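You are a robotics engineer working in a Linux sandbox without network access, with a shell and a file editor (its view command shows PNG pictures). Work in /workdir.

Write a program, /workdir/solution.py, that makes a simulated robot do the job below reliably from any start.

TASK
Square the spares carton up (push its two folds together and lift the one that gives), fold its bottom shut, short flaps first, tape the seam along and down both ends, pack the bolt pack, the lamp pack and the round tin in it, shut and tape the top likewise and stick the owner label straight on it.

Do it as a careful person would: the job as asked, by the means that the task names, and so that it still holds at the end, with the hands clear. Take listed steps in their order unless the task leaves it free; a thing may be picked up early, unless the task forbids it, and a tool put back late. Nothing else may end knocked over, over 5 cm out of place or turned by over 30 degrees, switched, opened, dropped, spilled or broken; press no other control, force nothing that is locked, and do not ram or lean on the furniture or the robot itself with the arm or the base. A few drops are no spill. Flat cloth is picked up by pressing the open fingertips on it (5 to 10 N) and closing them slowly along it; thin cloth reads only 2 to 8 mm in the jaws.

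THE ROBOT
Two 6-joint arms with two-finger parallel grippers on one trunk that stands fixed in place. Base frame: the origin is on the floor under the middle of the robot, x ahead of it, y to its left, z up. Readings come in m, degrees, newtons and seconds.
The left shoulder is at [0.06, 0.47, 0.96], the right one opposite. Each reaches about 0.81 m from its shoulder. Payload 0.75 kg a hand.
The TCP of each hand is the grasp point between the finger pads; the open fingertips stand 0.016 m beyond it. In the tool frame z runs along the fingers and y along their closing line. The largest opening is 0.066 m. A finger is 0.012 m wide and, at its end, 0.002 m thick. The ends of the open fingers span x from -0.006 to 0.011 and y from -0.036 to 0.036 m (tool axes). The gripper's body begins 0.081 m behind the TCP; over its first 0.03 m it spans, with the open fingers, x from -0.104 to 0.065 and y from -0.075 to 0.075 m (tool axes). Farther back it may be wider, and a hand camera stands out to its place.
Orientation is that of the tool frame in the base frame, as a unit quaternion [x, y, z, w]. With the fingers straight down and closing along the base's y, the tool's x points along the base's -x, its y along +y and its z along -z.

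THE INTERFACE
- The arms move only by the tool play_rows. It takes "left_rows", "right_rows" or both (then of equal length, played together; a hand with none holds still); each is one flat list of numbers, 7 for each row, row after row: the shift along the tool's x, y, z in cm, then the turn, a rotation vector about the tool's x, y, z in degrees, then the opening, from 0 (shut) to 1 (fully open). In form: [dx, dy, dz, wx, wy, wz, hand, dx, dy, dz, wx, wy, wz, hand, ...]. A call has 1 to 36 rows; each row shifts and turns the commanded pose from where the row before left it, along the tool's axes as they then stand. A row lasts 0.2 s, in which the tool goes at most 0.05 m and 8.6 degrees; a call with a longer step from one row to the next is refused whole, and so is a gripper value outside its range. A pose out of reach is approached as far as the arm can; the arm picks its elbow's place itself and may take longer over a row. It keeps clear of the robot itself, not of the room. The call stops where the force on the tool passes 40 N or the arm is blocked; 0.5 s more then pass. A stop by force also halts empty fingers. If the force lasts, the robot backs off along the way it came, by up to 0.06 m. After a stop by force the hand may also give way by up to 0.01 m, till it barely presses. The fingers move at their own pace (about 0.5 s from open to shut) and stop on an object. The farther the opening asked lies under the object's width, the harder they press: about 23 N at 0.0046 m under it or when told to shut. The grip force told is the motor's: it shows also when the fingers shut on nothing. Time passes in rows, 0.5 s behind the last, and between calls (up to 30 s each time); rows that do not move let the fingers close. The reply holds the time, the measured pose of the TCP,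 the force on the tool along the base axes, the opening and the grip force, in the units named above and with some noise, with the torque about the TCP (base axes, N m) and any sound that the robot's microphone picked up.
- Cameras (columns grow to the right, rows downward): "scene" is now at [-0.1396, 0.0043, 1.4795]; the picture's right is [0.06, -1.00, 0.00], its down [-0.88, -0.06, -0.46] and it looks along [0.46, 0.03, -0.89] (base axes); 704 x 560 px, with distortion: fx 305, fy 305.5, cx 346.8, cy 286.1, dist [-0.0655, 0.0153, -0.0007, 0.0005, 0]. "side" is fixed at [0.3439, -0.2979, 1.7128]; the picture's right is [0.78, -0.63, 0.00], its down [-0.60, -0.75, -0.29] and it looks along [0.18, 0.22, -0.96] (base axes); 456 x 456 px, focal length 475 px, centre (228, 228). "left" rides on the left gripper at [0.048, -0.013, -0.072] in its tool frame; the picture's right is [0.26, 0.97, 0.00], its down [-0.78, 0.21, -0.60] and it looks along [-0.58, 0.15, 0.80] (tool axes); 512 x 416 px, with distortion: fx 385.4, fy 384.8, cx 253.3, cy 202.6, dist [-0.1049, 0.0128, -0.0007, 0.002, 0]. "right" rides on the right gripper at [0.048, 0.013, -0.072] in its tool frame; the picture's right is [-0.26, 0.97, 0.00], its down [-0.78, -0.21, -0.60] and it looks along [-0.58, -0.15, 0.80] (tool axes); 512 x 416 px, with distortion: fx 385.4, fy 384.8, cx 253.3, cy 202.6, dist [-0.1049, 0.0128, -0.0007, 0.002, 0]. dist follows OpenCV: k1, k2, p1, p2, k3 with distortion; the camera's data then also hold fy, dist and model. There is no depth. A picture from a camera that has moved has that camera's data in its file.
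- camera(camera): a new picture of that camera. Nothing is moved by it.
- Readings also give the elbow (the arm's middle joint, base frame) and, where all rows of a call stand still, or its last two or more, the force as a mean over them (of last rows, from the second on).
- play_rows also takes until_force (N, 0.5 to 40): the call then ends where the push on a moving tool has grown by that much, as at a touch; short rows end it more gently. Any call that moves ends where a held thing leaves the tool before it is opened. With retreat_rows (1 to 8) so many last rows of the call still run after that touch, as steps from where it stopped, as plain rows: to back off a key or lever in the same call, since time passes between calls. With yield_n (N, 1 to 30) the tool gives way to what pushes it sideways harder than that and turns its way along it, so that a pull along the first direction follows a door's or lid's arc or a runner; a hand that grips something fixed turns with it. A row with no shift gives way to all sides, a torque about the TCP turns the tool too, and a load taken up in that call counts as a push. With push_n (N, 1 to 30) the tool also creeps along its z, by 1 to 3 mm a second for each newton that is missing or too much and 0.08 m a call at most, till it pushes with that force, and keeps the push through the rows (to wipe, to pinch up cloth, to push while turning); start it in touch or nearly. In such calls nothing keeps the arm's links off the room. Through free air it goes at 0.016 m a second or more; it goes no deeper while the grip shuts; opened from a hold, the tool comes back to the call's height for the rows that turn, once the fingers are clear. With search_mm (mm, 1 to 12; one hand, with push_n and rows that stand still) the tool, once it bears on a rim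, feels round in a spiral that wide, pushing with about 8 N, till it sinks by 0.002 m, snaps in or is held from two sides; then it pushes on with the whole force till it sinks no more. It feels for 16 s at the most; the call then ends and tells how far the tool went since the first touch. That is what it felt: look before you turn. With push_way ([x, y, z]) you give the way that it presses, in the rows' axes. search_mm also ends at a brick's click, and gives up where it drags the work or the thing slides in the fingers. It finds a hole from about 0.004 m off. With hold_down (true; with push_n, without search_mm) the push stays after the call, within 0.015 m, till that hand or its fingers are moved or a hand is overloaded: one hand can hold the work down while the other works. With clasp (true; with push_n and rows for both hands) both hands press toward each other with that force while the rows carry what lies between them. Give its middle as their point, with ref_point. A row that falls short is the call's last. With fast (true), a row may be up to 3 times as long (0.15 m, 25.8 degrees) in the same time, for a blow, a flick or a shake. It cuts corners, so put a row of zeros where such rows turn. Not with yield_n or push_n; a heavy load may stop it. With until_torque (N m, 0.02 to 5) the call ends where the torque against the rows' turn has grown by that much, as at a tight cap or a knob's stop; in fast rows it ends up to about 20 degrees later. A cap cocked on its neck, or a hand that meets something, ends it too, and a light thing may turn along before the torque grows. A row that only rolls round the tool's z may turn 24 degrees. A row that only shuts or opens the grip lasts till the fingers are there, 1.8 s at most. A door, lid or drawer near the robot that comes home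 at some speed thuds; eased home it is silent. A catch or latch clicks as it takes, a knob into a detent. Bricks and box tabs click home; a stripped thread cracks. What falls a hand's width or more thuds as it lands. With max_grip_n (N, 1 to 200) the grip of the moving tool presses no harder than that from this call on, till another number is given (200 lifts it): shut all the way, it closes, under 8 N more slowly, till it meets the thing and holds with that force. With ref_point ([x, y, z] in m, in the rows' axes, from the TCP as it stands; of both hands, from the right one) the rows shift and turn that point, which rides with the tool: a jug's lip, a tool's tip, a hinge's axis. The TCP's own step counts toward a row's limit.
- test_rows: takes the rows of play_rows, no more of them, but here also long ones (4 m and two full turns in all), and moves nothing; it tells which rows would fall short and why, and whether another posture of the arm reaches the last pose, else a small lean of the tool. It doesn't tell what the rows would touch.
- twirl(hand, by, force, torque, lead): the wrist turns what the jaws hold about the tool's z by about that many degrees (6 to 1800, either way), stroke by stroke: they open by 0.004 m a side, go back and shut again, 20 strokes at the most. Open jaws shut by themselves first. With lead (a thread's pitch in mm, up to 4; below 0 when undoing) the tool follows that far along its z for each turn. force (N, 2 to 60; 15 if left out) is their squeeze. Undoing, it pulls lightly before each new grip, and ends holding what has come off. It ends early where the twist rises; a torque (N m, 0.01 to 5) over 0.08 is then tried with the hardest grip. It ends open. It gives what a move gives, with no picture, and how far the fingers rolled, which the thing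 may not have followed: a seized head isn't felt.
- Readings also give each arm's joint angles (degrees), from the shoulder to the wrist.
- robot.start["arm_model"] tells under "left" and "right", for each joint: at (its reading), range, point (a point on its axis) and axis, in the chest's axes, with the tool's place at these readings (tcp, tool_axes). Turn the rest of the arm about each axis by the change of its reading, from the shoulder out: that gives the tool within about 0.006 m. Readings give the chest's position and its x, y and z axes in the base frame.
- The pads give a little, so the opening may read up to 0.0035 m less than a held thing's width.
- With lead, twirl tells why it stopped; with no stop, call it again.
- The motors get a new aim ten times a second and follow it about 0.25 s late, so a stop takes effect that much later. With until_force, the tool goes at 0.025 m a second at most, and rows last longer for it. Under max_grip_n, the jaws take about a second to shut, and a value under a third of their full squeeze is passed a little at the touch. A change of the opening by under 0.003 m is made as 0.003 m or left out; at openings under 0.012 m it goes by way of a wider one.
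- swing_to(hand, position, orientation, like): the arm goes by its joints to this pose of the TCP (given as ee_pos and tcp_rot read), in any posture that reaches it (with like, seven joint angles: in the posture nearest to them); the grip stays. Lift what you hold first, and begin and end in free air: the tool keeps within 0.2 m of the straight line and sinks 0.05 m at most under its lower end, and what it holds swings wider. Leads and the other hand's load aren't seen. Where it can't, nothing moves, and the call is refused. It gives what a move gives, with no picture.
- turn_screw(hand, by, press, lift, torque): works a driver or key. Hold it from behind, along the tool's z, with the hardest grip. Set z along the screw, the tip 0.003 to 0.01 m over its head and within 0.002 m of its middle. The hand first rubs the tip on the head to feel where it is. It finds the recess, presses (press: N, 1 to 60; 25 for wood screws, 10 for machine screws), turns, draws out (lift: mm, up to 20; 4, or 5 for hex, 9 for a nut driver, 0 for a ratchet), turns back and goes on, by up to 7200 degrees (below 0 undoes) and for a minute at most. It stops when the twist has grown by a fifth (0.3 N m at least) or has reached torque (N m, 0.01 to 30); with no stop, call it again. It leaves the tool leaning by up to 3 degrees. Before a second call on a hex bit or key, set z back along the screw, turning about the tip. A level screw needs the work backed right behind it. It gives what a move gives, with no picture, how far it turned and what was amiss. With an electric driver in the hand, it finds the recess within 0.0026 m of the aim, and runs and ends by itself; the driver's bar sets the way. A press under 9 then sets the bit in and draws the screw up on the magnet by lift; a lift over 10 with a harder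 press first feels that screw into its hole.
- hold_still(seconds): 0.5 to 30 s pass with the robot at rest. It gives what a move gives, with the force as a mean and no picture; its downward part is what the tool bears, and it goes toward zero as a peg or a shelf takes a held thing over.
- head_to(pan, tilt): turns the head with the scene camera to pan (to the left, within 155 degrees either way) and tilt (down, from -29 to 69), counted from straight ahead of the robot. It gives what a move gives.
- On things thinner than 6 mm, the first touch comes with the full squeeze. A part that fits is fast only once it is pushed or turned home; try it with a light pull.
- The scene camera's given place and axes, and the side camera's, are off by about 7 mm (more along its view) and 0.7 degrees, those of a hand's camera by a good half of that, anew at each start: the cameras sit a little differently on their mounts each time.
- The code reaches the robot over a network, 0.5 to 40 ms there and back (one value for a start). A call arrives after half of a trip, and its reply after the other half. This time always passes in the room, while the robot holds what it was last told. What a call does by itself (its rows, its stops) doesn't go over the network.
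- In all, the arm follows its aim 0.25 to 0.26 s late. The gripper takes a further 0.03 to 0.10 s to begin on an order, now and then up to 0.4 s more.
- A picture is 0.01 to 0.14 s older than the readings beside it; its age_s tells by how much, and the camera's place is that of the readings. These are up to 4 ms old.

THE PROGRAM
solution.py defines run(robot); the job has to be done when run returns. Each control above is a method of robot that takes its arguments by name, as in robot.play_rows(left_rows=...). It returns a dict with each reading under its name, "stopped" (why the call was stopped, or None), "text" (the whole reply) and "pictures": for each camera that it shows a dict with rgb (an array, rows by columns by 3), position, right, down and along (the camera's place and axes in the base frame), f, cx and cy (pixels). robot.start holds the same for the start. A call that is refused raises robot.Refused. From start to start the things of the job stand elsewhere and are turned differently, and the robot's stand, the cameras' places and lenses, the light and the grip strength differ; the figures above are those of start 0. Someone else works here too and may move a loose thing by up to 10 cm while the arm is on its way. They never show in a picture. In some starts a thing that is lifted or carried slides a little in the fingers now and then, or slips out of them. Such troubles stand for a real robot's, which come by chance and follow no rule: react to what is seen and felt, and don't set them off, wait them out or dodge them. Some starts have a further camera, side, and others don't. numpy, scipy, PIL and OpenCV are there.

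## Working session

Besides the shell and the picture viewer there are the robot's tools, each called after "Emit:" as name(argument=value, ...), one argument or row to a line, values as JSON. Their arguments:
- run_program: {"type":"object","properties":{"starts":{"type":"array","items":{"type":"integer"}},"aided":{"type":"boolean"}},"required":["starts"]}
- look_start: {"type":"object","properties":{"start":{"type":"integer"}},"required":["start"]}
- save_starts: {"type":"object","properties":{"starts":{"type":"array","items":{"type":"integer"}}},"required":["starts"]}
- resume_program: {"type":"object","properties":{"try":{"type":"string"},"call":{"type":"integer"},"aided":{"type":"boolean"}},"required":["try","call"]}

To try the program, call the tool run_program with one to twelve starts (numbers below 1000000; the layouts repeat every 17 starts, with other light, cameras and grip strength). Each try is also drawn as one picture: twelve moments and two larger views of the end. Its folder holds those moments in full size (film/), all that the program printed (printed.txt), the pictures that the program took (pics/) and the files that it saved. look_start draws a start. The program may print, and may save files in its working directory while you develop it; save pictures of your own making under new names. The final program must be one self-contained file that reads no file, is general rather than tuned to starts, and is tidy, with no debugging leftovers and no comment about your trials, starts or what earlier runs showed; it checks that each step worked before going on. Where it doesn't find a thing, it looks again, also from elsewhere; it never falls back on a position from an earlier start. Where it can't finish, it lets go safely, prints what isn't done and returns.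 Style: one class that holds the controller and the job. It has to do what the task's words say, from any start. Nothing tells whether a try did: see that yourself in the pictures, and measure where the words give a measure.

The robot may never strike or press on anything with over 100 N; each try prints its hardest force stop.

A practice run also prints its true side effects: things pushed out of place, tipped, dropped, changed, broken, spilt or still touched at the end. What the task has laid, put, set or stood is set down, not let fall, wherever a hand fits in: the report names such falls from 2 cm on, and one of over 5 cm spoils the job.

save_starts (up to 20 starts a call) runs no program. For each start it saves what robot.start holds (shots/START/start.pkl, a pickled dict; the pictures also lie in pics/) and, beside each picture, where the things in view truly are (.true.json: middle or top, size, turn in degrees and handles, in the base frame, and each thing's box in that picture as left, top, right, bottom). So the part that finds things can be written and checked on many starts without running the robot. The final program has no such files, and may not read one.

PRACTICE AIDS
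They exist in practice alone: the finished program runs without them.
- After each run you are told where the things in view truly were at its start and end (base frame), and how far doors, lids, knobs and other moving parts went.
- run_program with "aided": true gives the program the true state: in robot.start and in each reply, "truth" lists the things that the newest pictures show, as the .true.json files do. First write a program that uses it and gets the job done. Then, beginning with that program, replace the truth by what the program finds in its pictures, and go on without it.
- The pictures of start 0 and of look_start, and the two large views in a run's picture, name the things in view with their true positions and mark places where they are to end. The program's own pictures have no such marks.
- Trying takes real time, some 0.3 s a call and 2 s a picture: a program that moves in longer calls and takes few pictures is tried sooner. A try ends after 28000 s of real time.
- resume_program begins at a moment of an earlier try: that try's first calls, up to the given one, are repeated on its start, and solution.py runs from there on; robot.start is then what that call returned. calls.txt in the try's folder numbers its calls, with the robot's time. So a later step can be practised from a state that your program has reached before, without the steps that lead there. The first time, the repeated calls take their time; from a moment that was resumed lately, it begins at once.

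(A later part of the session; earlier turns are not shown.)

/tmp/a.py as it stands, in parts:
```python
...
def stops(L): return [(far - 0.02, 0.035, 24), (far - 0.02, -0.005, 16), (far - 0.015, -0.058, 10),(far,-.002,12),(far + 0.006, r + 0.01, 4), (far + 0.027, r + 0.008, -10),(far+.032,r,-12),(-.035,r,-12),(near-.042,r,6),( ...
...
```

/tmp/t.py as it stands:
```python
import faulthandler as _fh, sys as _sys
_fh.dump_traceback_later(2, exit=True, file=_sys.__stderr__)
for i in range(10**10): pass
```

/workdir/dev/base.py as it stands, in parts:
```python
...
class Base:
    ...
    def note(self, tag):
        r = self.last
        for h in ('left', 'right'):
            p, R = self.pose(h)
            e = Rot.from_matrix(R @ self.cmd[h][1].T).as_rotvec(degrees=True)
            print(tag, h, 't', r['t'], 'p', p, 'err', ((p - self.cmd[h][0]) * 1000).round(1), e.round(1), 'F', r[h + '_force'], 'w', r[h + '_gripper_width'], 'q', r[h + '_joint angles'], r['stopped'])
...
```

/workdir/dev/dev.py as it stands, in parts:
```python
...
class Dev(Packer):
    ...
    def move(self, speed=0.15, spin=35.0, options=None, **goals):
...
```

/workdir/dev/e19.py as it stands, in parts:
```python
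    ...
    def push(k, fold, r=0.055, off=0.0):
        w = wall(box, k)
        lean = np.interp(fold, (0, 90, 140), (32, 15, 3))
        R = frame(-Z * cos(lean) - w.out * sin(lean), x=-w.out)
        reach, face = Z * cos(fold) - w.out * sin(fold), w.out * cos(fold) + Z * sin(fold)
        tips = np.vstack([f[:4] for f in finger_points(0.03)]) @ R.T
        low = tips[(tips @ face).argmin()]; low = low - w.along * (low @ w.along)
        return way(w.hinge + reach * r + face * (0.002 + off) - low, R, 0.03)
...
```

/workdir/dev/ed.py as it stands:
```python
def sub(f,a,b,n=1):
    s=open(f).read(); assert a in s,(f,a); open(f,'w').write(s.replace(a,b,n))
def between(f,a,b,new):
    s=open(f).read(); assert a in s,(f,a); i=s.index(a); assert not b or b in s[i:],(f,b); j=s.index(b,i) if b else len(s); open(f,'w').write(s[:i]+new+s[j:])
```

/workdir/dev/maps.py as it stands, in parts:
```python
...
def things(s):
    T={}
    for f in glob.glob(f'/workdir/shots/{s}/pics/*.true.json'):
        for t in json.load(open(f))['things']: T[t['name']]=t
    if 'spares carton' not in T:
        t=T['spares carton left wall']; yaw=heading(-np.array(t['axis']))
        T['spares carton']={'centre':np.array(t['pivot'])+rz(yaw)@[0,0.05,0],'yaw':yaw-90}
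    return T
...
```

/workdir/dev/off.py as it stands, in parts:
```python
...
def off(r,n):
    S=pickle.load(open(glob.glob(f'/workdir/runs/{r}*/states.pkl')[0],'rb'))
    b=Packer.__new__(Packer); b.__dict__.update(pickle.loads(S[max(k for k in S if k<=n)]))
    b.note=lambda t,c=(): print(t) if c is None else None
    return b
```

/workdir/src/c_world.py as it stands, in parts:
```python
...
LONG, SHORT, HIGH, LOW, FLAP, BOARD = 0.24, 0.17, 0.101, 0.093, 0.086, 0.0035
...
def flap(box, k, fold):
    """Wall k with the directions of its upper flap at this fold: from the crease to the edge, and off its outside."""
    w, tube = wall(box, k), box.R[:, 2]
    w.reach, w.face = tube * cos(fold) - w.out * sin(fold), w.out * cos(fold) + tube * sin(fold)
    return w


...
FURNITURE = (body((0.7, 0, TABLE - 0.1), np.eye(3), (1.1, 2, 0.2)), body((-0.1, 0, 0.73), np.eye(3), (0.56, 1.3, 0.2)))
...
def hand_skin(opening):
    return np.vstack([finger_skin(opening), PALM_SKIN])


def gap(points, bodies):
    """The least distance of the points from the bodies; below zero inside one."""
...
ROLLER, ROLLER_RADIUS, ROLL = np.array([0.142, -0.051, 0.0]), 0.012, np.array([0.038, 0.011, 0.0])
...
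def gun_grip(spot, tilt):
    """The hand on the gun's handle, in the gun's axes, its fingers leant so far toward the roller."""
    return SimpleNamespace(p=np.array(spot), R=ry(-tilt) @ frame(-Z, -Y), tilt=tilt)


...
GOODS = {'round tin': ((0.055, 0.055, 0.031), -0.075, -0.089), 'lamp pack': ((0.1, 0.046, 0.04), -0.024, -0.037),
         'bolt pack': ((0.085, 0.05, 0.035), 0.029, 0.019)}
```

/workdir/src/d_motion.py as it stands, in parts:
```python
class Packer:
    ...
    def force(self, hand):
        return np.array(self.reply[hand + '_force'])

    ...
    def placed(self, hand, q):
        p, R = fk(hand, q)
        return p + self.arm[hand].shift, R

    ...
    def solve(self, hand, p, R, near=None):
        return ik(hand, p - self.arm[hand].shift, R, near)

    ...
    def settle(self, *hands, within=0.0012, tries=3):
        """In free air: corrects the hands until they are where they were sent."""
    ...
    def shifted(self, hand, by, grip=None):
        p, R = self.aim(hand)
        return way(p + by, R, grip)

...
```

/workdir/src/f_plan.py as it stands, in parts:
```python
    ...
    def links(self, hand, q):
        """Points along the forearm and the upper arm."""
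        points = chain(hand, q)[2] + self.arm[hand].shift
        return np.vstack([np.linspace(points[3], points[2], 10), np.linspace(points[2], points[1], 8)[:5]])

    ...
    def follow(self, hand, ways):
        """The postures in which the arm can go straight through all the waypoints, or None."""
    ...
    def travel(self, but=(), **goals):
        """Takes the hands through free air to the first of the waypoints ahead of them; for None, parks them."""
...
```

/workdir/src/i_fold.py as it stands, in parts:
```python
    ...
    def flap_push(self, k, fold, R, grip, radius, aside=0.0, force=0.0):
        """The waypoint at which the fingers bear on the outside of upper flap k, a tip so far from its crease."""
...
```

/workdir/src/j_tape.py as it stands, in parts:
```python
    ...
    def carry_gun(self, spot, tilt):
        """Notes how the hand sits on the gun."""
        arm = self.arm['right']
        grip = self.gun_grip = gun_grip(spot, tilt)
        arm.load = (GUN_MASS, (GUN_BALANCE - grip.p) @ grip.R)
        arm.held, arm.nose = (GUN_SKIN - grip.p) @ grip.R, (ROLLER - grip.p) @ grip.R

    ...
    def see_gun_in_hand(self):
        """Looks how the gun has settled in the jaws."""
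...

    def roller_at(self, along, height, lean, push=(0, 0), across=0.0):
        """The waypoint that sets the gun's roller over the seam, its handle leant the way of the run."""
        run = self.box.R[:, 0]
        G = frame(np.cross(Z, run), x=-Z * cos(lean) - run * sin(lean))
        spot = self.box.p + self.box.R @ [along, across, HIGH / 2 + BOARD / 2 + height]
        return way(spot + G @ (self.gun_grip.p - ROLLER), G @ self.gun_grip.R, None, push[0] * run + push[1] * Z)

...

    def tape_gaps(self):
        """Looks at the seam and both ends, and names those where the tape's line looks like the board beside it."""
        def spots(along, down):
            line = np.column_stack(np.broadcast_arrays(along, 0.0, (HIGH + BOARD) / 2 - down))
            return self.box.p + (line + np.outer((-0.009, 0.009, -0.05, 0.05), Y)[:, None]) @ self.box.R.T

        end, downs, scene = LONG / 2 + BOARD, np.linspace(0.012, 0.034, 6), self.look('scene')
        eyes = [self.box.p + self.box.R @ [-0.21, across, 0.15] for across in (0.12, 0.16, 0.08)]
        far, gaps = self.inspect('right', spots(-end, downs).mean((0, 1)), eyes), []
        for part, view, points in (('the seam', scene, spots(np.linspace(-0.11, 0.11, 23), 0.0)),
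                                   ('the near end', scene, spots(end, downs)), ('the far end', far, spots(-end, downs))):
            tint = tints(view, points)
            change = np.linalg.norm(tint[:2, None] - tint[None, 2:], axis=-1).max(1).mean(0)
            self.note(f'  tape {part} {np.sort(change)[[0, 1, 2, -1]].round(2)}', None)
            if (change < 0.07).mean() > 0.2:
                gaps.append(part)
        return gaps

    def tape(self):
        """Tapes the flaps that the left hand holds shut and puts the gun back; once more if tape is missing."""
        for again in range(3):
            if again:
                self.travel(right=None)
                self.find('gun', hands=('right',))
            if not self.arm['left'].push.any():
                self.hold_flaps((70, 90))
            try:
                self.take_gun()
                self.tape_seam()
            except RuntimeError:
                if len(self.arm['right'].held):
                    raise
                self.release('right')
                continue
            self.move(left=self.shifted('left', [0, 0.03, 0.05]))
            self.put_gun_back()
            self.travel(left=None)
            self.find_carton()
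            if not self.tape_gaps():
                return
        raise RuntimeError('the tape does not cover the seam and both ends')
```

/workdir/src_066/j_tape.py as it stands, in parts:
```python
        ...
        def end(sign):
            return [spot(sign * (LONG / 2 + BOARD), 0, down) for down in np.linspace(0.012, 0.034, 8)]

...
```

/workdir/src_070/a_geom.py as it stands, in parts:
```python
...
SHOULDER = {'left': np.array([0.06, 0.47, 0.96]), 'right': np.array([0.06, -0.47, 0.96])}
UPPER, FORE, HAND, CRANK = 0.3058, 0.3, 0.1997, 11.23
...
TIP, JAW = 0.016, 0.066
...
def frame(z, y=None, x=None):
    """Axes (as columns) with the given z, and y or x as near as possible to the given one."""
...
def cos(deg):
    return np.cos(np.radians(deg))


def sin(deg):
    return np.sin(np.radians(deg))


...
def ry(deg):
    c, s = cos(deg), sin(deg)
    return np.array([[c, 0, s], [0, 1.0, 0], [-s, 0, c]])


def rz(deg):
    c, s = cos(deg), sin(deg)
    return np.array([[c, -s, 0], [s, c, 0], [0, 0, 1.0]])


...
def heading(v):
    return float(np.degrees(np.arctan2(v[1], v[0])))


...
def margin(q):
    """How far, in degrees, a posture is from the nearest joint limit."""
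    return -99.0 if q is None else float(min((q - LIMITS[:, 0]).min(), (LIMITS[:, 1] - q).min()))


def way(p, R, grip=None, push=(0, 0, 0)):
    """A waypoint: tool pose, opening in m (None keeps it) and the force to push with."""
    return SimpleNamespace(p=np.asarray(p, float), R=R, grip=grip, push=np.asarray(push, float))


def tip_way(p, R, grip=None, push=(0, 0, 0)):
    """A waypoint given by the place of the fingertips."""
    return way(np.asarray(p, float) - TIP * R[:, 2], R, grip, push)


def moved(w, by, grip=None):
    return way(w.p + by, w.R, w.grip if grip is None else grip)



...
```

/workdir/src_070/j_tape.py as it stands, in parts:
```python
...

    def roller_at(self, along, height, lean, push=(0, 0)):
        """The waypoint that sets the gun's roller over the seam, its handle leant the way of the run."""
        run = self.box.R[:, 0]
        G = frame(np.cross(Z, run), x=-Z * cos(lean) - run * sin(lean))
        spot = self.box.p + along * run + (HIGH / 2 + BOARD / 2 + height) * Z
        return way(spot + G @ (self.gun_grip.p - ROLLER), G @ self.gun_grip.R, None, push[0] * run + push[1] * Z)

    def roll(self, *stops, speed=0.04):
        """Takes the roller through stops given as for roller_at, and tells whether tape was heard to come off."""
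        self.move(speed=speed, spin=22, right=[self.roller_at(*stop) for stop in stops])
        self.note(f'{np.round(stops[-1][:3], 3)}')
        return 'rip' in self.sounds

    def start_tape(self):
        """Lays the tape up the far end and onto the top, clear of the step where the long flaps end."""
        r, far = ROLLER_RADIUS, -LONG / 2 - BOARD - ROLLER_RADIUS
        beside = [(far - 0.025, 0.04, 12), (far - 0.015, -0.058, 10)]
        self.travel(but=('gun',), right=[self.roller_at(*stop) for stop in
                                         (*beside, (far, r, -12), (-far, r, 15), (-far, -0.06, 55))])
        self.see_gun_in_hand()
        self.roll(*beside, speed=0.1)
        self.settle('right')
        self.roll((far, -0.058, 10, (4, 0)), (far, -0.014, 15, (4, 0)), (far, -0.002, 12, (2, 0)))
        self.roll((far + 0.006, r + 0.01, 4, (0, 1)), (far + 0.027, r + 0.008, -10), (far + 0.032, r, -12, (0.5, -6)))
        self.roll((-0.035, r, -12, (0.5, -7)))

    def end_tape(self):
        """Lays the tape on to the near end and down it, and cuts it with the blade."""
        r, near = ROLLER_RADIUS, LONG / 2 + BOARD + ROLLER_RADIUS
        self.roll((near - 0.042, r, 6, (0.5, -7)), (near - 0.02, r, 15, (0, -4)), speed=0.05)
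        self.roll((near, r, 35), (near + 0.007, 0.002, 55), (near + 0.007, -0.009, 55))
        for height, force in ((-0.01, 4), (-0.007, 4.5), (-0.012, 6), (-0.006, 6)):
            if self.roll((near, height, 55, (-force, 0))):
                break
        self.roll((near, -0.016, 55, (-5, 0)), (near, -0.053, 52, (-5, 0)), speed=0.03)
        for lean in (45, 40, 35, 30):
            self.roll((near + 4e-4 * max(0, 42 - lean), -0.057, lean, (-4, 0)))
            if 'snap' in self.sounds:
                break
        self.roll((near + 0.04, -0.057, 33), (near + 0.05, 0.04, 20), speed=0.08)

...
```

```bash
cd /workdir && python3 - <<'EOF'
exec(open('dev/ed.py').read())
between('src/j_tape.py', "    def roller_at(", "    def tape_gaps(", '''    def roller_at(self, along, height, lean, push=(0, 0)):
        """The waypoint that sets the gun's roller over the seam, its handle leant the way of the run.

        A push on an end of the carton twists the gun in the jaws, so the hand leans that much against it."""
        run = self.box.R[:, 0]
        G, H = (frame(np.cross(Z, run), x=-Z * cos(a) - run * sin(a)) for a in (lean, lean - 2 * push[0]))
        spot = self.box.p + self.box.R @ [along, 6e-4 * push[0], HIGH / 2 + BOARD / 2 + height]
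        return way(spot + G @ (self.gun_grip.p - ROLLER), H @ self.gun_grip.R, None, push[0] * run + push[1] * Z)

    def roll(self, *stops, speed=0.04):
        """Takes the roller through stops given as for roller_at."""
        self.move(speed=speed, spin=22, right=[self.roller_at(*stop) for stop in stops])
        self.note(f'{np.round(stops[-1][:3], 3)}')

    def start_tape(self, force):
        """Lays the tape up the far end and onto the top, clear of the step where the long flaps end."""
        r, far = ROLLER_RADIUS, -LONG / 2 - BOARD - ROLLER_RADIUS
        beside = [(far - 0.02, 0.035, 24), (far - 0.02, -0.005, 16), (far - 0.015, -0.056, 8)]
        self.travel(but=('gun',), right=[self.roller_at(*stop) for stop in
                                         (*beside, (far, r, 0), (-far, r, 15), (-far, -0.05, 55))])
        self.see_gun_in_hand()
        self.roll(*beside, speed=0.1)
        self.settle('right')
        self.roll((far, -0.056, 8, (1, 0)), (far, -0.054, 14, (force, 0)))
        self.roll((far, -0.01, 17, (force, 0)))
        self.roll((far - 0.012, -0.002, 8), (far - 0.006, r + 0.014, 4))
        self.see_gun_in_hand()
        self.roll((far + 0.027, r + 0.012, 0), (far + 0.032, r, 0, (0.5, -6)), (-0.035, r, 0, (0.5, -7)))

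    def end_tape(self, force):
        """Lays the tape on to the near end and down it, and cuts it with the blade."""
        r, near = ROLLER_RADIUS, LONG / 2 + BOARD + ROLLER_RADIUS
        self.roll((near - 0.042, r, 4, (0.5, -7)), (near - 0.02, r, 12, (0, -4)), speed=0.05)
        self.roll((near, r, 35), (near + 0.007, 0.002, 55), (near + 0.007, -0.015, 59))
        self.roll((near, -0.015, 58, (-1, 0)), (near, -0.02, 50, (-force, 0)))
        self.roll((near, -0.054, 49, (-force, 0)), speed=0.03)
        for lean in (42, 37, 32, 27):
            self.roll((near + 3e-4 * (42 - lean), -0.054, lean, (-4.5, 0)))
            if 'snap' in self.sounds:
                break
        self.roll((near + 0.04, -0.045, 40), (near + 0.05, 0.04, 20), speed=0.08)

    def tape_seam(self, force):
        """Rolls the tape up the far end, along the seam and down the near end, pressing on the ends with this force."""
        self.start_tape(force)
        w = flap(self.box, 3, -42)
        rest = self.flap_push(3, 90, frame(w.along * sin(-20) - w.reach * cos(-20), y=w.face), 0.0, 0.03, 0.02)
        self.move(speed=0.08, left=[self.shifted('left', 0.015 * Z), moved(rest, 0.015 * Z), rest,
                                    way(rest.p, rest.R, push=-12 * Z)])
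        self.end_tape(force)

''')
sub('src/j_tape.py', "self.tape_seam()", "self.tape_seam(5.5 + again)")
EOF
cat dev/off.py; cat dev/all.sh; cat src/f_plan.py
```

```text
import glob,pickle,time,traceback
exec(''.join(open(f).read() for f in sorted(glob.glob('/workdir/src/[a-y]*.py'))))
np.set_printoptions(precision=3, suppress=True, linewidth=200)
def off(r,n):
    S=pickle.load(open(glob.glob(f'/workdir/runs/{r}*/states.pkl')[0],'rb'))
    b=Packer.__new__(Packer); b.__dict__.update(pickle.loads(S[max(k for k in S if k<=n)]))
    b.note=lambda t,c=(): print(t) if c is None else None
    return b
#!/bin/bash
cd /workdir; ./mk dev/wf.py; rm -f /tmp/f[0-9]*.txt
for s in "$@"; do echo $s; done | timeout 1500 xargs -P 2 -I{} sh -c 'OMP_NUM_THREADS=1 python3 dev/fake.py q {} > /tmp/f{}.txt 2>&1'
for s in "$@"; do echo "$s: $(grep -E "Stopped|^[A-Za-z]*Error|least|robot time" /tmp/f$s.txt | sed 's/.*Stopped/Stopped/' | tr '\n' ' ' | cut -c1-420)"; done

    # --------------------------------------------------------- keeping clear

    def links(self, hand, q):
        """Points along the forearm and the upper arm."""
        points = chain(hand, q)[2] + self.arm[hand].shift
        return np.vstack([np.linspace(points[3], points[2], 10), np.linspace(points[2], points[1], 8)[:5]])

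    def room(self, hand, q, opening, bodies):
        """How far the arm in this posture, with what it holds, stays from the bodies."""
        p, R = self.placed(hand, q)
        points = p + np.vstack([hand_skin(opening), self.arm[hand].held]) @ R.T
        return min(gap(points, bodies), gap(self.links(hand, q), bodies) - 0.04)

    def other_arm(self, hand):
        other = HANDS[hand == 'left']
        arm = self.arm[other]
        p, R = self.placed(other, arm.q)
        shapes = [*finger_points(arm.grip), *HAND_BLOCKS] + [arm.held] * (len(arm.held) > 0)
        bodies = [body(p + R @ (c.min(0) + c.max(0)) / 2, R, np.ptp(c, axis=0)) for c in shapes]
        joints = chain(other, arm.q)[2]
        return bodies + [body((a + b) / 2, frame(b - a, y=rz(SIDE[other] * arm.q[0]) @ Y), (0.08, 0.08, 0.36))
                         for a, b in ((joints[1], joints[2]), (joints[2], joints[3]))]

    def around(self, *but):
        """All that stands on the table, but for the things named."""
        bodies = [body(thing.p + thing.R @ part.p, thing.R @ part.R, part.size) for name, thing in self.things.items()
                  if name not in but for part in (KINDS[name].solids if name in KINDS else [FEEDER])]
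        return bodies if 'carton' in but or self.box is None else bodies + panels(self.box)

    def eased(self, hand, w):
        """The waypoint, leant about the fingertips toward the shoulder as far as the arm's reach demands."""
        tip = w.p + TIP * w.R[:, 2]
        axis = unit(np.cross(w.R[:, 2], tip - SHOULDER[hand]))
        for lean in range(0, 60, 2):
            R = turned(lean * axis) @ w.R
            if np.linalg.norm(tip - (TIP + HAND) * R[:, 2] - SHOULDER[hand]) < 0.595:
                break
        return tip_way(tip, R, w.grip, w.push)

    def follow(self, hand, ways):
        """The postures in which the arm can go straight through all the waypoints, or None."""
        first = self.solve(hand, ways[0].p, ways[0].R)
        for q in () if first is None else sorted((first, flipped(first)), key=lambda q: abs(q[3]) - 60 * (q[4] > 0)):
            postures, fine = [], True
            for a, b in zip(ways[:1] + ways, ways):
                turn = turn_of(a.R.T @ b.R)
                count = 1 + int(max(np.linalg.norm(b.p - a.p) / 0.03, np.linalg.norm(turn) / 10))
                for t in np.arange(1, count + 1) / count:
                    if fine:
                        before, q = q, self.solve(hand, a.p + t * (b.p - a.p), a.R @ turned(t * turn), q)
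                        fine = margin(q) > 5 and abs(q[4]) > 13 and np.abs(q - before).max() < 45
                postures.append(q)
            if fine:
                return postures
        return None

    def choose(self, hand, options, bodies, enough=0.015):
        """Of (cost, waypoints, value) options: the value of the cheapest one in reach with enough room."""
        best = (-np.inf, None)
        for cost, ways, value in sorted(options, key=lambda option: option[0]):
            score = enough - cost
            if score <= best[0]:
                break
            postures = self.follow(hand, ways)
            for q, w in zip(postures or (), ways):
                if score > best[0]:
                    score = min(score, self.room(hand, q, w.grip or 0.0, bodies) - cost)
            if postures and score > best[0]:
                best = (score, value, cost)
        if best[1] is None:
            raise RuntimeError(f'the {hand} arm does not reach the work')
        self.note(f'chose {hand} room {best[0] + best[2]:.4f} cost {best[2]:.4f}', None)
        return best[1]

    def sweep(self, hand, q0, q1, grip):
        """A path that moves all joints evenly, but for the wrist's rolls, which rest while it straightens."""
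        if q0[4] * q1[4] < 0 and np.abs(q1 - q0)[[3, 5]].max() > 1:
            a, b = (q0 + (q1 - q0) * np.clip((q0[4] - bend) / (q0[4] - q1[4]), 0, 1)
                    for bend in np.sign(q0[4]) * np.array([14, -14]))
            a[[3, 5]] = b[[3, 5]] = (a + b)[[3, 5]] / 2
            return self.sweep(hand, q0, a, grip) + self.sweep(hand, a, b, grip) + self.sweep(hand, b, q1, grip)
        poses = [fk(hand, q0 + t * (q1 - q0)) for t in np.linspace(0, 1, 9)]
        count = 1 + int(8 * max(max(np.linalg.norm(b[0] - a[0]) / 0.04, np.linalg.norm(turn_of(a[1].T @ b[1])) / 8)
                                for a, b in zip(poses, poses[1:])))
        count = max(count, int(np.abs(q1 - q0).max() / 12))
        return [(q0 + (q1 - q0) * k / count, grip, np.zeros(3)) for k in range(1, count + 1)]

    def route(self, hand, goal, grip, bodies):
        """A path through free air to a posture, on which a load's weight does not turn it in the jaws."""
        start, (mass, centre) = self.arm[hand].q, self.arm[hand].load
        need = min(0.025, *(self.room(hand, q, grip, bodies) - 0.003 for q in (start, goal)))

        def raised(q, by):
            p, R = self.placed(hand, q)
            return self.solve(hand, p + by * (Z + 0.3 * unit((SHOULDER[hand] - p) * [1, 1, 0])), R, q)

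        detours = [[]]
        for by in (0.05, 0.1, 0.16, 0.24):
            detours += [[raised(goal, by)], [raised(start, by)], [raised(start, by), raised(goal, by)]]
        detours += [[PARKED], [STRETCHED]] + [[raised(start, by), PARKED, raised(goal, by)] for by in (0.05, 0.1, 0.16)]
        chance = np.random.default_rng(0)
        detours += [[q + chance.normal(0, 18, 6) for q in (start, goal)] for _ in range(150)]
        for detour in detours:
            if all(margin(q) > 0 for q in detour):
                stops = [start, *detour, goal]
                path = [step for a, b in zip(stops, stops[1:]) for step in self.sweep(hand, a, b, grip)]
                postures = [start] + [step[0] for step in path]
                postures += [(a + b) / 2 for a, b in zip(postures, postures[1:])]
                if (all(9.81 * mass * abs(np.cross(centre, fk(hand, q)[1][2])[1]) < 0.13 for q in postures)
                        and all(self.room(hand, q, grip, bodies) >= need for q in postures)):
                    return path
        raise RuntimeError(f'the {hand} arm finds no free way')

    def release(self, hand):
        """Opens a hand where it is and lifts it clear."""
        self.unload(hand)
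        self.jaws(200, **{hand: min(JAW, self.width(hand) + 0.03)})
        self.move(**{hand: self.eased(hand, self.shifted(hand, 0.09 * Z))})

    def travel(self, but=(), **goals):
        """Takes the hands through free air to the first of the waypoints ahead of them; for None, parks them."""
        starts, paths = {hand: self.arm[hand].q for hand in goals}, {}
        try:
            for hand, ways in goals.items():
                postures = [PARKED] if ways is None else self.follow(hand, ways)
                if postures is None:
                    raise RuntimeError(f'a pose is out of reach of the {hand} arm')
                q, grip = postures[0], self.arm[hand].grip if ways is None or ways[0].grip is None else ways[0].grip
                paths[hand] = self.route(hand, q, grip, [*FURNITURE, *self.around(*but), *self.other_arm(hand)])
                self.arm[hand].q = q
            apart = len(paths) == 2 and all(abs(q[4]) >= 13 for path in paths.values() for q, _, _ in path)
            for k in range(max(map(len, paths.values())) if apart else 0):
                (q, grip, _), (self.arm['right'].q, _, _) = (paths[h][min(k, len(paths[h]) - 1)] for h in HANDS)
                apart = apart and self.room('left', q, grip, self.other_arm('left')) > 0.01
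        finally:
            for hand, q in starts.items():
                self.arm[hand].q = q
        if self.play(paths) if apart else any(self.traverse(hand, path) for hand, path in paths.items()):
            raise RuntimeError('an arm was stopped on its way')
        self.trim(*paths, gain=0.4)
```

```bash
cd /workdir && cat > /tmp/c1.py <<'EOF'
exec(open('dev/off.py').read())
b=off('075_start37',134)
r=ROLLER_RADIUS; near=LONG/2+BOARD+r
for z,tilt in ((0.856,34),(0.774,39),(0.774,34)):
  for x in (0.418,0.43):
    b.box.p=np.array([x,-0.055,z]); b.box.R=rz(155); b.carry_gun(np.array([-0.057,-0.017,-0.002]),tilt)
    print('z',z,'tilt',tilt,'x',x)
    for stop in [(-near-.015,-.056,8),(-near,-.054,14,(5.5,0)),(-near-0.006,r+.014,4),(-near+.027,r+.012,0),(near+.007,-.015,59),(near,-.02,50,(-5.5,0)),(near,-.054,49,(-5.5,0))]:
        w=b.roller_at(*stop); q=b.solve('right',w.p,w.R)
        if q is None: print('  none',stop); continue
        p,R=b.placed('right',q)
        print('  ',np.round(stop[:3],3), q.round(), 'wr %.3f'%np.linalg.norm(w.p-HAND*w.R[:,2]-SHOULDER['right']), 'hand %.3f gun %.3f links %.3f'%(gap(p+hand_skin(.022)@R.T,FURNITURE), gap(p+b.arm['right'].held@R.T,FURNITURE), gap(b.links('right',q),FURNITURE)-.04), 'm %.0f'%margin(q))
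EOF
timeout 100 python3 /tmp/c1.py; cat src/k_pack.py
```

```text
z 0.856 tilt 34 x 0.418
   [-0.151 -0.056  8.   ] [ 26.  22.  77.  46.  39. -69.] wr 0.508 hand 0.100 gun 0.100 links 0.060 m 47
   [-0.136 -0.054 14.   ] [ 29.  19.  82.  48.  39. -65.] wr 0.492 hand 0.100 gun 0.100 links 0.060 m 50
   [-0.142  0.026  4.   ] [ 25.  24.  59.  38.  54. -52.] wr 0.553 hand 0.100 gun 0.100 links 0.060 m 45
   [-0.109  0.024  0.   ] [ 26.  22.  62.  40.  54. -50.] wr 0.545 hand 0.100 gun 0.100 links 0.060 m 47
   [ 0.143 -0.015 59.   ] [ 99.  22.  94. -85.  59.  47.] wr 0.454 hand 0.100 gun 0.095 links 0.060 m 47
   [ 0.136 -0.02  50.   ] [ 95.  19.  96. -87.  57.  44.] wr 0.447 hand 0.100 gun 0.100 links 0.060 m 50
   [ 0.136 -0.054 49.   ] [ 95.  21.  99. -90.  56.  51.] wr 0.437 hand 0.100 gun 0.100 links 0.060 m 48
z 0.856 tilt 34 x 0.43
   [-0.151 -0.056  8.   ] [ 26.  25.  73.  46.  40. -68.] wr 0.518 hand 0.100 gun 0.100 links 0.060 m 44
   [-0.136 -0.054 14.   ] [ 28.  21.  79.  47.  40. -65.] wr 0.502 hand 0.100 gun 0.100 links 0.060 m 48
   [-0.142  0.026  4.   ] [ 25.  27.  54.  38.  56. -52.] wr 0.563 hand 0.100 gun 0.100 links 0.060 m 40
   [-0.109  0.024  0.   ] [ 26.  25.  58.  40.  56. -50.] wr 0.555 hand 0.100 gun 0.100 links 0.060 m 44
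   [ 0.143 -0.015 59.   ] [ 97.  22.  94. -86.  58.  47.] wr 0.452 hand 0.100 gun 0.100 links 0.060 m 47
   [ 0.136 -0.02  50.   ] [ 94.  19.  96. -87.  56.  44.] wr 0.446 hand 0.100 gun 0.100 links 0.060 m 50
   [ 0.136 -0.054 49.   ] [ 93.  21.  99. -91.  55.  51.] wr 0.436 hand 0.100 gun 0.100 links 0.060 m 48
z 0.774 tilt 39 x 0.418
   [-0.151 -0.056  8.   ] [ 27.  27.  83.  48.  33. -74.] wr 0.492 hand 0.100 gun 0.037 links 0.060 m 42
   [-0.136 -0.054 14.   ] [ 30.  24.  88.  51.  33. -72.] wr 0.475 hand 0.100 gun 0.040 links 0.060 m 45
   [-0.142  0.026  4.   ] [ 26.  25.  70.  38.  47. -58.] wr 0.528 hand 0.100 gun 0.100 links 0.060 m 44
   [-0.109  0.024  0.   ] [ 27.  24.  72.  41.  47. -56.] wr 0.521 hand 0.100 gun 0.100 links 0.060 m 45
   [ 0.143 -0.015 59.   ] [ 99.  32.  94. -86.  62.  56.] wr 0.455 hand 0.064 gun 0.048 links 0.060 m 37
   [ 0.136 -0.02  50.   ] [ 96.  28.  97. -88.  61.  54.] wr 0.445 hand 0.079 gun 0.081 links 0.060 m 41
   [ 0.136 -0.054 49.   ] [ 96.  31.  98. -90.  60.  60.] wr 0.440 hand 0.049 gun 0.058 links 0.060 m 38
z 0.774 tilt 39 x 0.43
   [-0.151 -0.056  8.   ] [ 27.  29.  79.  47.  34. -73.] wr 0.502 hand 0.100 gun 0.037 links 0.060 m 40
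   [-0.136 -0.054 14.   ] [ 29.  26.  85.  50.  34. -71.] wr 0.485 hand 0.100 gun 0.040 links 0.060 m 43
   [-0.142  0.026  4.   ] [ 25.  28.  66.  38.  49. -57.] wr 0.538 hand 0.100 gun 0.100 links 0.060 m 41
   [-0.109  0.024  0.   ] [ 26.  26.  69.  40.  49. -56.] wr 0.531 hand 0.100 gun 0.100 links 0.060 m 43
   [ 0.143 -0.015 59.   ] [ 98.  31.  94. -87.  61.  56.] wr 0.453 hand 0.064 gun 0.054 links 0.060 m 38
   [ 0.136 -0.02  50.   ] [ 94.  28.  97. -89.  59.  54.] wr 0.444 hand 0.079 gun 0.089 links 0.060 m 41
   [ 0.136 -0.054 49.   ] [ 94.  31.  98. -92.  59.  60.] wr 0.439 hand 0.049 gun 0.063 links 0.060 m 38
z 0.774 tilt 34 x 0.418
   [-0.151 -0.056  8.   ] [ 26.  27.  86.  62.  31. -88.] wr 0.481 hand 0.100 gun 0.037 links 0.060 m 42
   [-0.136 -0.054 14.   ] [ 29.  23.  91.  64.  31. -85.] wr 0.464 hand 0.100 gun 0.040 links 0.060 m 46
   [-0.142  0.026  4.   ] [ 25.  24.  74.  48.  43. -67.] wr 0.516 hand 0.100 gun 0.100 links 0.060 m 45
   [-0.109  0.024  0.   ] [ 26.  23.  77.  50.  43. -65.] wr 0.508 hand 0.100 gun 0.100 links 0.060 m 46
   [ 0.143 -0.015 59.   ] [ 99.  30.  98. -93.  59.  62.] wr 0.439 hand 0.061 gun 0.048 links 0.060 m 39
   [ 0.136 -0.02  50.   ] [ 95.  27. 101. -95.  58.  60.] wr 0.429 hand 0.076 gun 0.081 links 0.060 m 42
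   [ 0.136 -0.054 49.   ] [ 95.  30. 102. -98.  57.  66.] wr 0.424 hand 0.045 gun 0.058 links 0.060 m 39
z 0.774 tilt 34 x 0.43
   [-0.151 -0.056  8.   ] [ 26.  29.  83.  60.  32. -86.] wr 0.492 hand 0.100 gun 0.037 links 0.060 m 40
   [-0.136 -0.054 14.   ] [ 28.  25.  88.  63.  32. -84.] wr 0.474 hand 0.100 gun 0.040 links 0.060 m 44
   [-0.142  0.026  4.   ] [ 25.  26.  71.  47.  44. -66.] wr 0.526 hand 0.100 gun 0.100 links 0.060 m 43
   [-0.109  0.024  0.   ] [ 26.  25.  74.  49.  44. -64.] wr 0.518 hand 0.100 gun 0.100 links 0.060 m 44
   [ 0.143 -0.015 59.   ] [ 97.  30.  99. -94.  58.  62.] wr 0.437 hand 0.061 gun 0.054 links 0.060 m 39
   [ 0.136 -0.02  50.   ] [ 94.  27. 101. -96.  56.  60.] wr 0.428 hand 0.076 gun 0.089 links 0.060 m 42
   [ 0.136 -0.054 49.   ] [ 93.  30. 103. -99.  56.  66.] wr 0.423 hand 0.045 gun 0.063 links 0.060 m 39

    # ------------------------------------------------ turning over and packing

    def clasp(self, box, k, spot, tilt, force, off=0.0, twist=0.0):
        """The waypoint of an open hand with its fingertips on long wall k and its camera toward the wall's middle."""
        w = wall(box, k)
        toward = -np.sign(spot[2]) * box.R @ ry(twist) @ Z
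        R = frame(toward * sin(tilt) - w.out * cos(tilt), x=toward)
        off += BOARD / 2 - min(x * R[:, 0] @ w.out for x in (-0.002, 0.009))
        return tip_way(w.p + box.R @ spot + off * w.out, R, JAW, -force * w.out + 0.06 * force * Z)

    def rolled(self, roll, lift):
        """The carton, shut at one end, rolled so far from standing on its flaps and so high over the table."""
        box = carton(np.zeros(3), rz(175) @ ry(-roll), 90, [[90] * 4, [0] * 4])
        corners = np.vstack([corners_of(part) for part in panels(box)])
        box.p = np.array([self.depth - 0.01, -0.05, 0]) - (corners.min(0) + corners.max(0)) / 2
        box.p[2] = TABLE + lift - corners[:, 2].min()
        return box

    def turn_over(self, force=8.0):
        """Clasps the carton between the fingertips and rolls it onto its end, and then onto its bottom."""
        first, second = np.array([0.03, 0, 0.01]), np.array([0.03, 0, -0.033])
        box, side, done = self.box, self.rolled(90, -0.002), self.rolled(180, -0.002)
        steps = [[(box, first, 16, 0, 0.02)], [(box, first, 10, 0), (box, first, 10, force)],
                 [(carton(box.p + 0.02 * Z, box.R), first, 10, force)]
                 + [(self.rolled(roll, 0.02), first, 10 - roll / 9, force) for roll in range(0, 91, 15)],
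                 [(side, first, 0, force), (side, first, 0, 0), (side, first, 0, 0, 0.015)],
                 [(side, first, 0, 0, 0.015, 90), (side, second, 0, 0, 0.015)],
                 [(side, second, 0, 0), (side, second, 0, force)],
                 [(self.rolled(roll, 0.02), second, roll / 8 - 11.25, force) for roll in range(90, 181, 15)],
                 [(done, second, 11, force), (done, second, 11, 0), (done, second, 20, 0, 0.012)],
                 [(self.rolled(180, 0.06), second, 35, 0, 0.03)]]
        ways = [{hand: [self.clasp(stage, k, *rest) for stage, *rest in step] for hand, k in zip(HANDS, (3, 1))}
                for step in steps]
        self.travel(**{hand: [w for step in ways for w in step[hand]] for hand in HANDS})
        self.settle(*HANDS, within=0.003)
        for step, speed in zip(ways[1:], (0.03, 0.08, 0.04, 0.1, 0.03, 0.08, 0.04, 0.1)):
            self.move(speed=speed, spin=400 * speed, **step)
            self.note('roll')
        self.box = carton(done.p + 0.002 * Z, done.R @ ry(180), 90, done.flaps[::-1])
        self.find_carton()

    def taking(self, hand, name, grip):
        """The waypoints that reach one of the goods on the table and lift it."""
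        thing, options = self.things[name], []
        for turn in range(0, 360, 15 if name == 'round tin' else 180):
            Q = thing.R @ rz(turn)
            hold = way(thing.p + Q @ grip.p, Q @ grip.R, JAW)
            ways = [moved(hold, 0.06 * Z), hold, moved(hold, 0.08 * Z)]
            options.append((0.002 * (1 + Q[0, 0]), ways, [ways]))
        return self.choose(hand, options, [FURNITURE[1], *self.around(name)])

    def put_in(self, name):
        """Takes a thing gently by its sides and sets it down in the carton, the hand leant so that it fits in.

        Tells whether it is then seen there."""
        size, lowered, set_down = GOODS[name]
        hand, tin = HANDS[int(self.things[name].p[1] < 0)], name == 'round tin'
        grip = tip_way([0.0 if tin else 0.04 - size[0] / 2, 0, size[2] / 2 - 0.014],
                       ry(33) @ frame(-Z, x=-X) if tin else ry(27) @ frame(-Z, x=X))
        taken, = self.grasp(hand, name, lambda: self.taking(hand, name, grip), size[1] - 0.001, 10)
        arm = self.arm[hand]
        arm.held, arm.load = (skin(slab(*size)) - grip.p) @ grip.R, (0.05, O)
        arm.back = [moved(taken[2], 0, 0.0), moved(taken[1], 0, 0.0)]
        del self.things[name]
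        self.move(speed=0.08, **{hand: arm.back[0]})
        self.note('lifted', ['scene', hand])
        Q = self.box.R @ rz(0 if tin else 90)

        def inside(along, height):
            spot = self.box.p + self.box.R @ [along, 0 if tin else -0.035, height + size[2] - 0.014 - (LOW - BOARD) / 2]
            return tip_way(spot, Q @ grip.R)

        ways = [inside(0.0, 0.2), inside(lowered, 0.13), inside(lowered, 0.007), inside(set_down, 0.004), inside(set_down, -0.001)]
        self.travel(**{hand: ways})
        self.settle(hand)
        self.note('over', ['scene', hand])
        self.move(speed=0.08, **{hand: ways[1]})
        self.move(speed=0.08, options=CAUTIOUS, **{hand: ways[2]})
        self.note('down')
        self.move(speed=0.03, **{hand: ways[3:]})
        self.note('set')
        if self.miss(hand)[2] > 0.02:
            raise RuntimeError(f'the {name} does not go down into the carton')
        self.unload(hand)
        self.jaws(200, **{hand: size[1] + 0.006})
        self.move(speed=0.1, **{hand: [inside(set_down, 0.03), inside(lowered, 0.05)]})
        close = self.look(hand)
        self.move(speed=0.1, **{hand: ways[1::-1]})
        self.travel(**{hand: None})
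        top = ways[-1].p + (level_grid(*np.outer(size[:2], (-0.35, 0.35)).ravel(), size[2] / 2, 0.005) - grip.p) @ Q.T
        self.note(f'  inside {[round(showing(view, KINDS[name].colours, top), 2) for view in (close, self.look("scene"))]}', None)
        return max(showing(view, KINDS[name].colours, top) for view in (close, self.look('scene'))) > 0.2

    def pack(self, name):
        for _ in range(3):
            self.find(name)
            try:
                if self.put_in(name):
                    return self.find_carton()
            except RuntimeError:
                self.stand_clear()
        raise RuntimeError(f'the {name} does not get into the carton')

    def pack_all(self):
        self.turn_carton(0.415, 0.005, 90)
        self.let_go(*HANDS)
        self.travel(left=None, right=None)
        self.find_carton()
        for name in GOODS:
            self.pack(name)
```

```bash
cd /workdir && cat src/g_find.py && cat > /tmp/c2.py <<'EOF'
exec(open('dev/off.py').read())
for run,n in (('070_start34',266),('070_start43',241)):
    b=off(run,n); name='bolt pack'
    print({k:(v.p.round(3).tolist(), round(heading(v.R[:,0]))) for k,v in b.things.items()}, b.box.p)
    size, lowered, set_down = GOODS[name]; hand='left'
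    grip = tip_way([0.04 - size[0] / 2, 0, size[2] / 2 - 0.014], ry(27) @ frame(-Z, x=X))
    thing=b.things[name]
    for turn in (0,180):
        Q = thing.R @ rz(turn)
        hold = way(thing.p + Q @ grip.p, Q @ grip.R, JAW)
        ways = [moved(hold, 0.06 * Z), hold, moved(hold, 0.08 * Z)]
        print(turn, heading(Q[:,0]), [None if b.solve(hand,w.p,w.R) is None else b.solve(hand,w.p,w.R).round().tolist() for w in ways], b.follow(hand,ways) is not None)
EOF
timeout 100 python3 /tmp/c2.py; python3 dev/t.py 070_start34 -12 | cut -c1-170
```

```text
    # ------------------------------------------------------ finding the things

    def sight(self, view, colours, *but):
        """A view, where it shows the colours, and where neither the arms nor other things than those named are."""
        others = silhouette(view, [corners_of(part) for part in self.around(*but)], 1)
        return view, coloured(view, colours), view.free * (1 - others) * outline_mask(view, BENCH)

    def locate(self, name, view):
        """Looks for a thing in a view and notes its place. Tells whether it was there."""
        looks, old = KINDS[name], self.things.get(name, way((0.45, 0, 0), I))
        own = ('label', 'feeder') if name == 'label' else (name,)
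        yaw = heading(old.R[:, 0])
        sight, model = self.sight(view, looks.colours, *own), placing(looks.parts, TABLE + looks.height)
        x, quality = match([sight], model, [*old.p[:2], yaw], [(turn,) for turn in looks.turns], (0.02, 0.02, 8))
        inside = silhouette(view, model(x)) * sight[2] > 0
        vivid = {colour: 1.0 for colour in looks.colours if colour != 'white'} or looks.colours
        self.note(f'  {name} by {view.camera}: {(x * [1000, 1000, 1]).round(1)} q {quality:.2f} c {coloured(view, vivid)[inside].sum() / max(1, inside.sum()):.2f}', None)
        if quality < 0.42 or coloured(view, vivid)[inside].sum() <= 0.06 * inside.sum():
            return False
        yaw += wrap(x[2] - yaw, 360 if name == 'gun' else 180) * (name != 'round tin')
        self.things.update(dict.fromkeys(own, way((*x[:2], TABLE + looks.height), rz(yaw))))
        return True

    def locate_carton(self, view, turns=(0,), skews=()):
        """Looks for the carton in a view and notes its place, and its corner angle if some are given to try."""
        box = self.box
        x, quality = match([self.sight(view, {'brown': 1.0}, 'carton', 'leaflet', 'label', 'feeder', *GOODS)],
                           lambda x: [corners_of(part) for part in panels(rested(box, x))],
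                           [*box.p[:2], 0, box.skew, 0, 0, 0, 0],
                           [(turn, skew, 0, 0, 0, 0) for turn in turns for skew in skews or (box.skew,)],
                           (0.02, 0.02, 6, 6 if skews else 0.3, *[0.3 + 3 * box.R[2, 2]] * 4))
        self.note(f'  carton by {view.camera}: {show(rested(box, x[:4]))} q {quality:.2f}', None)
        if quality > 0.5:
            self.box = rested(box, x[:4])
        return quality > 0.5

    def views(self, hands):
        """One new view after another: by the head, by the head with these hands out of the way, and by the hands."""
        yield self.look('scene')
        if hands:
            self.travel(**dict.fromkeys(hands))
        yield self.look('scene')
        for hand in hands:
            for q in SURVEY[[8, 6, 3]]:
                bodies = [*FURNITURE, *self.around(), *self.other_arm(hand)]
                if self.room(hand, q, JAW, bodies) > 0.02:
                    self.traverse(hand, self.route(hand, q, JAW, bodies))
                    yield self.look(hand)
            self.travel(**{hand: None})

    def find(self, *names, hands=HANDS):
        missing = list(names)
        for view in self.views(hands):
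            missing = [name for name in missing if not self.locate(name, view)]
            if not missing:
                return
        raise RuntimeError('the ' + ' and the '.join(missing) + ' cannot be found')

    def find_carton(self, turns=(-10, 0, 10), skews=(), hands=HANDS):
        if not any(self.locate_carton(view, turns, skews) for view in self.views(hands)):
            raise RuntimeError('the carton is not seen as it should be')
        self.note('seen')

    def take_stock(self):
        """Finds the flat carton and all else on the table, and chooses how far out to work."""
        self.box = lying(np.array([0.45, 0.2, TABLE]), 0, 2)
        self.find_carton(range(-30, 31, 6))
        self.find(*KINDS)
        self.depth = float(np.clip(self.things['leaflet'].p[0] - 0.25, 0.42, 0.45))

    def approach(self, hand, name, plan, camera=None):
        """Takes a hand to the first of the waypoints that a plan gives for a thing, and looks from there.

        Returns the plan, fitted to the thing's place as seen from close by; if the thing was moved, a new plan."""
        for _ in range(5):
            (ways, *rest), old = plan(), self.things[name]
            self.travel(**{hand: ways})
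            self.settle(hand)
            if not self.locate(name, self.look(camera or hand)):
                self.find(name, hands=(hand,))
            new = self.things[name]
            if alike(old, new):
                Q = new.R @ old.R.T
                return [way(new.p + Q @ (w.p - old.p), Q @ w.R, w.grip) for w in ways], *rest
        raise RuntimeError(f'the {name} does not stay where it is seen')

    def grasp(self, hand, name, plan, width, force):
        """Lowers the open hand round a thing as planned and grips it; where that fails, looks for it again."""
        for _ in range(4):
            ways, *rest = self.approach(hand, name, plan)
            seen = self.things[name]
            if not self.move(speed=0.06, options=CAUTIOUS, **{hand: ways[:2]}):
                self.locate(name, self.look(hand))
                if alike(seen, self.things[name]):
                    self.things[name] = seen
                    self.jaws(force, **{hand: 0.0})
                    self.note('gripped')
                    if abs(self.width(hand) - width) < 0.008:
                        return ways, *rest
            self.release(hand)
            self.travel(**{hand: None})
            self.find(name, hands=(hand,))
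        raise RuntimeError(f'the {name} cannot be taken')

    def approach_carton(self, plan):
        """Takes the hands to the first waypoints of a plan, and plans anew if the carton was moved meanwhile."""
        old, (goals, *rest) = self.box, plan()
        self.travel(**goals)
        self.locate_carton(self.look('scene'), range(-30, 31, 10))
        new, self.box = self.box, old
        if not alike(old, new):
            self.travel(left=None, right=None)
            self.find_carton(range(-40, 41, 8))
            goals, *rest = plan()
            self.travel(**goals)
        return goals, *rest

    def inspect(self, hand, target, eyes):
        """A view of a spot from the first of the places to which the hand's camera can well be taken."""
        options = []
        for (k, eye), turn in itertools.product(enumerate(eyes), range(0, 360, 20)):
            w = moved(looking(hand, eye, target, rz(turn) @ X), 0, JAW)
            options.append((1e-3 * k, [w], [w]))
        self.travel(**{hand: self.choose(hand, options, [*FURNITURE, *self.around(), *self.other_arm(hand)], 0.03)})
        return self.look(hand)
{'leaflet': ([0.829, -0.011, 0.853], 0), 'gun': ([0.654, -0.377, 0.749], -5), 'label': ([0.508, 0.258, 0.795], 0), 'feeder': ([0.508, 0.258, 0.795], 0), 'bolt pack': ([0.458, 0.392, 0.737], -24)} [ 0.412 -0.003  0.772]
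0 -24.41146066335469 [[14.0, 41.0, 80.0, -5.0, 86.0, 171.0], [14.0, 48.0, 80.0, -5.0, 79.0, 171.0], [14.0, 39.0, 80.0, -5.0, 88.0, 170.0]] False
180 155.5885393366453 [[7.0, 15.0, 129.0, 37.0, 13.0, -52.0], [7.0, 26.0, 129.0, 94.0, 8.0, -109.0], [7.0, 12.0, 128.0, 29.0, 16.0, -43.0]] False
{'leaflet': ([0.827, -0.031, 0.853], 0), 'gun': ([0.582, -0.382, 0.749], -4), 'label': ([0.535, 0.266, 0.795], 0), 'feeder': ([0.535, 0.266, 0.795], 0), 'bolt pack': ([0.361, 0.458, 0.737], 0)} [ 0.415 -0.007  0.772]
0 -0.10448347065015184 [[2.0, 25.0, 109.0, 1.0, 73.0, -179.0], [2.0, 34.0, 109.0, 1.0, 64.0, -179.0], [2.0, 23.0, 109.0, 1.0, 76.0, -179.0]] False
180 179.89551652934986 [[3.0, 1.0, 151.0, -42.0, 2.0, 45.0], [3.0, 17.0, 151.0, -175.0, 15.0, 178.0], [3.0, -4.0, 150.0, -10.0, 7.0, 13.0]] False
== 070_start34
#266 seen | C[410 1 772] h90 r0 t0 s88 roun[417 -92 743]y159 lamp[440 -39 747]y-180
bolt pack [457.6 392.1 -24.8] q 0.71 c 0.56
bolt pack [457.5 392.2 -24.9] q 0.71 c 0.55
bolt pack [457.6 392.1 -24.9] q 0.67 c 0.55
Traceback (most recent call last):
part()
self.pack(name)
raise RuntimeError(f'the {name} does not get into the carton')
RuntimeError: the bolt pack does not get into the carton
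Stopped as the bolt pack does not get into the carton. Not done: packing folding the top shut taping the top labelling
```

```bash
cd /workdir && grep -n "LIMIT\|RANGE" src/a_geom.py | head; sed -n '/^def margin/,/^$/p;/^def flipped/,/^$/p' src/a_geom.py; cat src/l_label.py
```

```text
20:LIMITS = np.array([[-172, 172], [-101, 69], [14, 175], [-172, 172], [-102, 123], [-172, 172]], float)
132:    return -99.0 if q is None else float(min((q - LIMITS[:, 0]).min(), (LIMITS[:, 1] - q).min()))
def flipped(q):
    """The other posture of the wrist that gives the same tool pose."""
    return np.array([*q[:3], wrap(q[3] + 180), -q[4], wrap(q[5] + 180)])

def margin(q):
    """How far, in degrees, a posture is from the nearest joint limit."""
    return -99.0 if q is None else float(min((q - LIMITS[:, 0]).min(), (LIMITS[:, 1] - q).min()))


    # ------------------------------------------------------------- labelling

    def on_label(self, along, across, height):
        """A spot by its place from the middle of where the label belongs: lengthwise, beside the seam."""
        return self.box.p + self.box.R @ [along, 0.042 + across, (HIGH + BOARD) / 2 + height]

    def laying(self, side):
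        """The waypoints that bring the hanging label's free end onto the carton and lower the rest about it."""
        return [way(self.on_label(0.1125 * cos(slope) - 0.057, 0, 0.1125 * sin(slope) + lift),
                    self.box.R @ rz(180) @ ry(tilt) @ frame(X, y=side * Z), 0.0)
                for slope, tilt, lift in ((37, 25, 0.03), (37, 25, 0), (28, 24, 0), (19, 24, 0), (10, 24, 0))]

    def peeling(self):
        """The waypoints that pinch the label where it stands out from the feeder and peel it off; which way round."""
        label, options = self.things['label'], []
        for side in (1, -1):
            R = label.R @ ry(25) @ frame(X, y=side * Z)
            hold = tip_way(label.p + label.R @ [-0.041, 0, -0.002], R, 0.03)
            ways = [moved(hold, -0.035 * R[:, 2] - 0.008 * Z), hold, moved(hold, label.R @ [-0.03, 0, 0.075], 0.0),
                    moved(hold, label.R @ [-0.03, 0, 0.13], 0.0)]
            options.append((0.0, ways + self.laying(side), (ways + self.laying(side), side)))
        return self.choose('left', options, [*FURNITURE, *self.around('label', 'feeder', 'carton')])

    def take_label(self):
        """Peels the label off and brings it over the carton. Returns which way round the hand holds it."""
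        for _ in range(3):
            self.find('label')
            ways, side = self.approach('left', 'label', self.peeling, 'scene')
            label = self.things['label']
            if self.move(left=ways[:2], speed=0.05, options=CAUTIOUS):
                self.move(left=ways[0], speed=0.05)
            else:
                self.jaws(left=0.0)
                self.move(left=ways[2:4], speed=0.05)
                self.move(left=self.laying(side)[0], speed=0.12)
                left_over = label.p + level_grid(-0.04, 0.04, -0.025, 0.025, 0.0, 0.005) @ label.R.T
                self.note(f"  on the feeder {showing(self.look('scene'), {'white': 1.0}, left_over):.2f}", None)
                if showing(self.look('scene'), {'white': 1.0}, left_over) < 0.3:
                    del self.things['label']
                    return side
            self.travel(left=None)
        raise RuntimeError('the label does not come off its feeder')

    def dab(self, along, across, height=0.0, force=0.0):
        """The waypoint of the right hand's two fingertips on the label."""
        R = self.box.R @ rx(-24) @ frame(-Z, x=Y)
        return tip_way(self.on_label(along, across, height) - 0.009 * R[:, 0], R, 0.03, -force * Z)

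    def stick_label(self, side):
        ways = self.laying(side)
        self.settle('left')
        self.move(left=ways[1], speed=0.03)
        self.note('touch')
        self.move(left=ways[2:], speed=0.03)
        self.note('laid')
        self.travel(right=[self.dab(-0.03, 0, 0.03)])
        self.move(right=[self.dab(-0.03, 0), self.dab(-0.03, 0, force=10)], speed=0.04)
        self.note('pressed')
        self.move(left=self.shifted('left', 0, 0.012))
        self.note('open')
        self.move(left=[self.shifted('left', self.box.R @ by) for by in ([0.03, 0, 0], [0.05, 0, 0.03])], speed=0.03)
        self.note('off')
        self.travel(left=None)
        self.move(speed=0.06, right=[self.dab(-0.03, 0, 0.008)] + [
            self.dab(along, across, height, force)
            for across, along in itertools.product((0, 0.022, -0.022), (-0.03, -0.015, 0.015, 0.032))
            for height, force in ((0.008, 0), (0, 6), (0, 12), (0, 12), (0, 12), (0.008, 0), (0.008, 0))])
        self.move(right=self.shifted('right', 0.05 * Z))

    def label(self):
        self.travel(left=None, right=None)
        self.stick_label(self.take_label())
        self.travel(left=None, right=None)
        self.find_carton()
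        spot, seam, view = self.on_label(0, 0, 0), heading(self.box.R[:, 0]), self.look('scene')
        x, quality = match([(view, coloured(view, {'white': 1.0}), outline_mask(view, corners_of(body(
            self.box.p, self.box.R, (LONG + 0.02, SHORT + 0.02, HIGH + 0.02)))))], placing(KINDS['label'].parts, spot[2]),
                           [*spot[:2], seam], [(seam + turn,) for turn in range(-30, 31, 10)], (0.02, 0.02, 8))
        self.note(f'  label {((x[:2] - spot[:2]) @ self.box.R[:2, :2] * 1000).round(1)} turn {wrap(x[2] - seam, 180):.1f} q {quality:.2f}', None)
        if quality < 0.5 or abs(wrap(x[2] - seam, 180)) > 5:
            raise RuntimeError('the label is not seen to lie straight on the carton')
```

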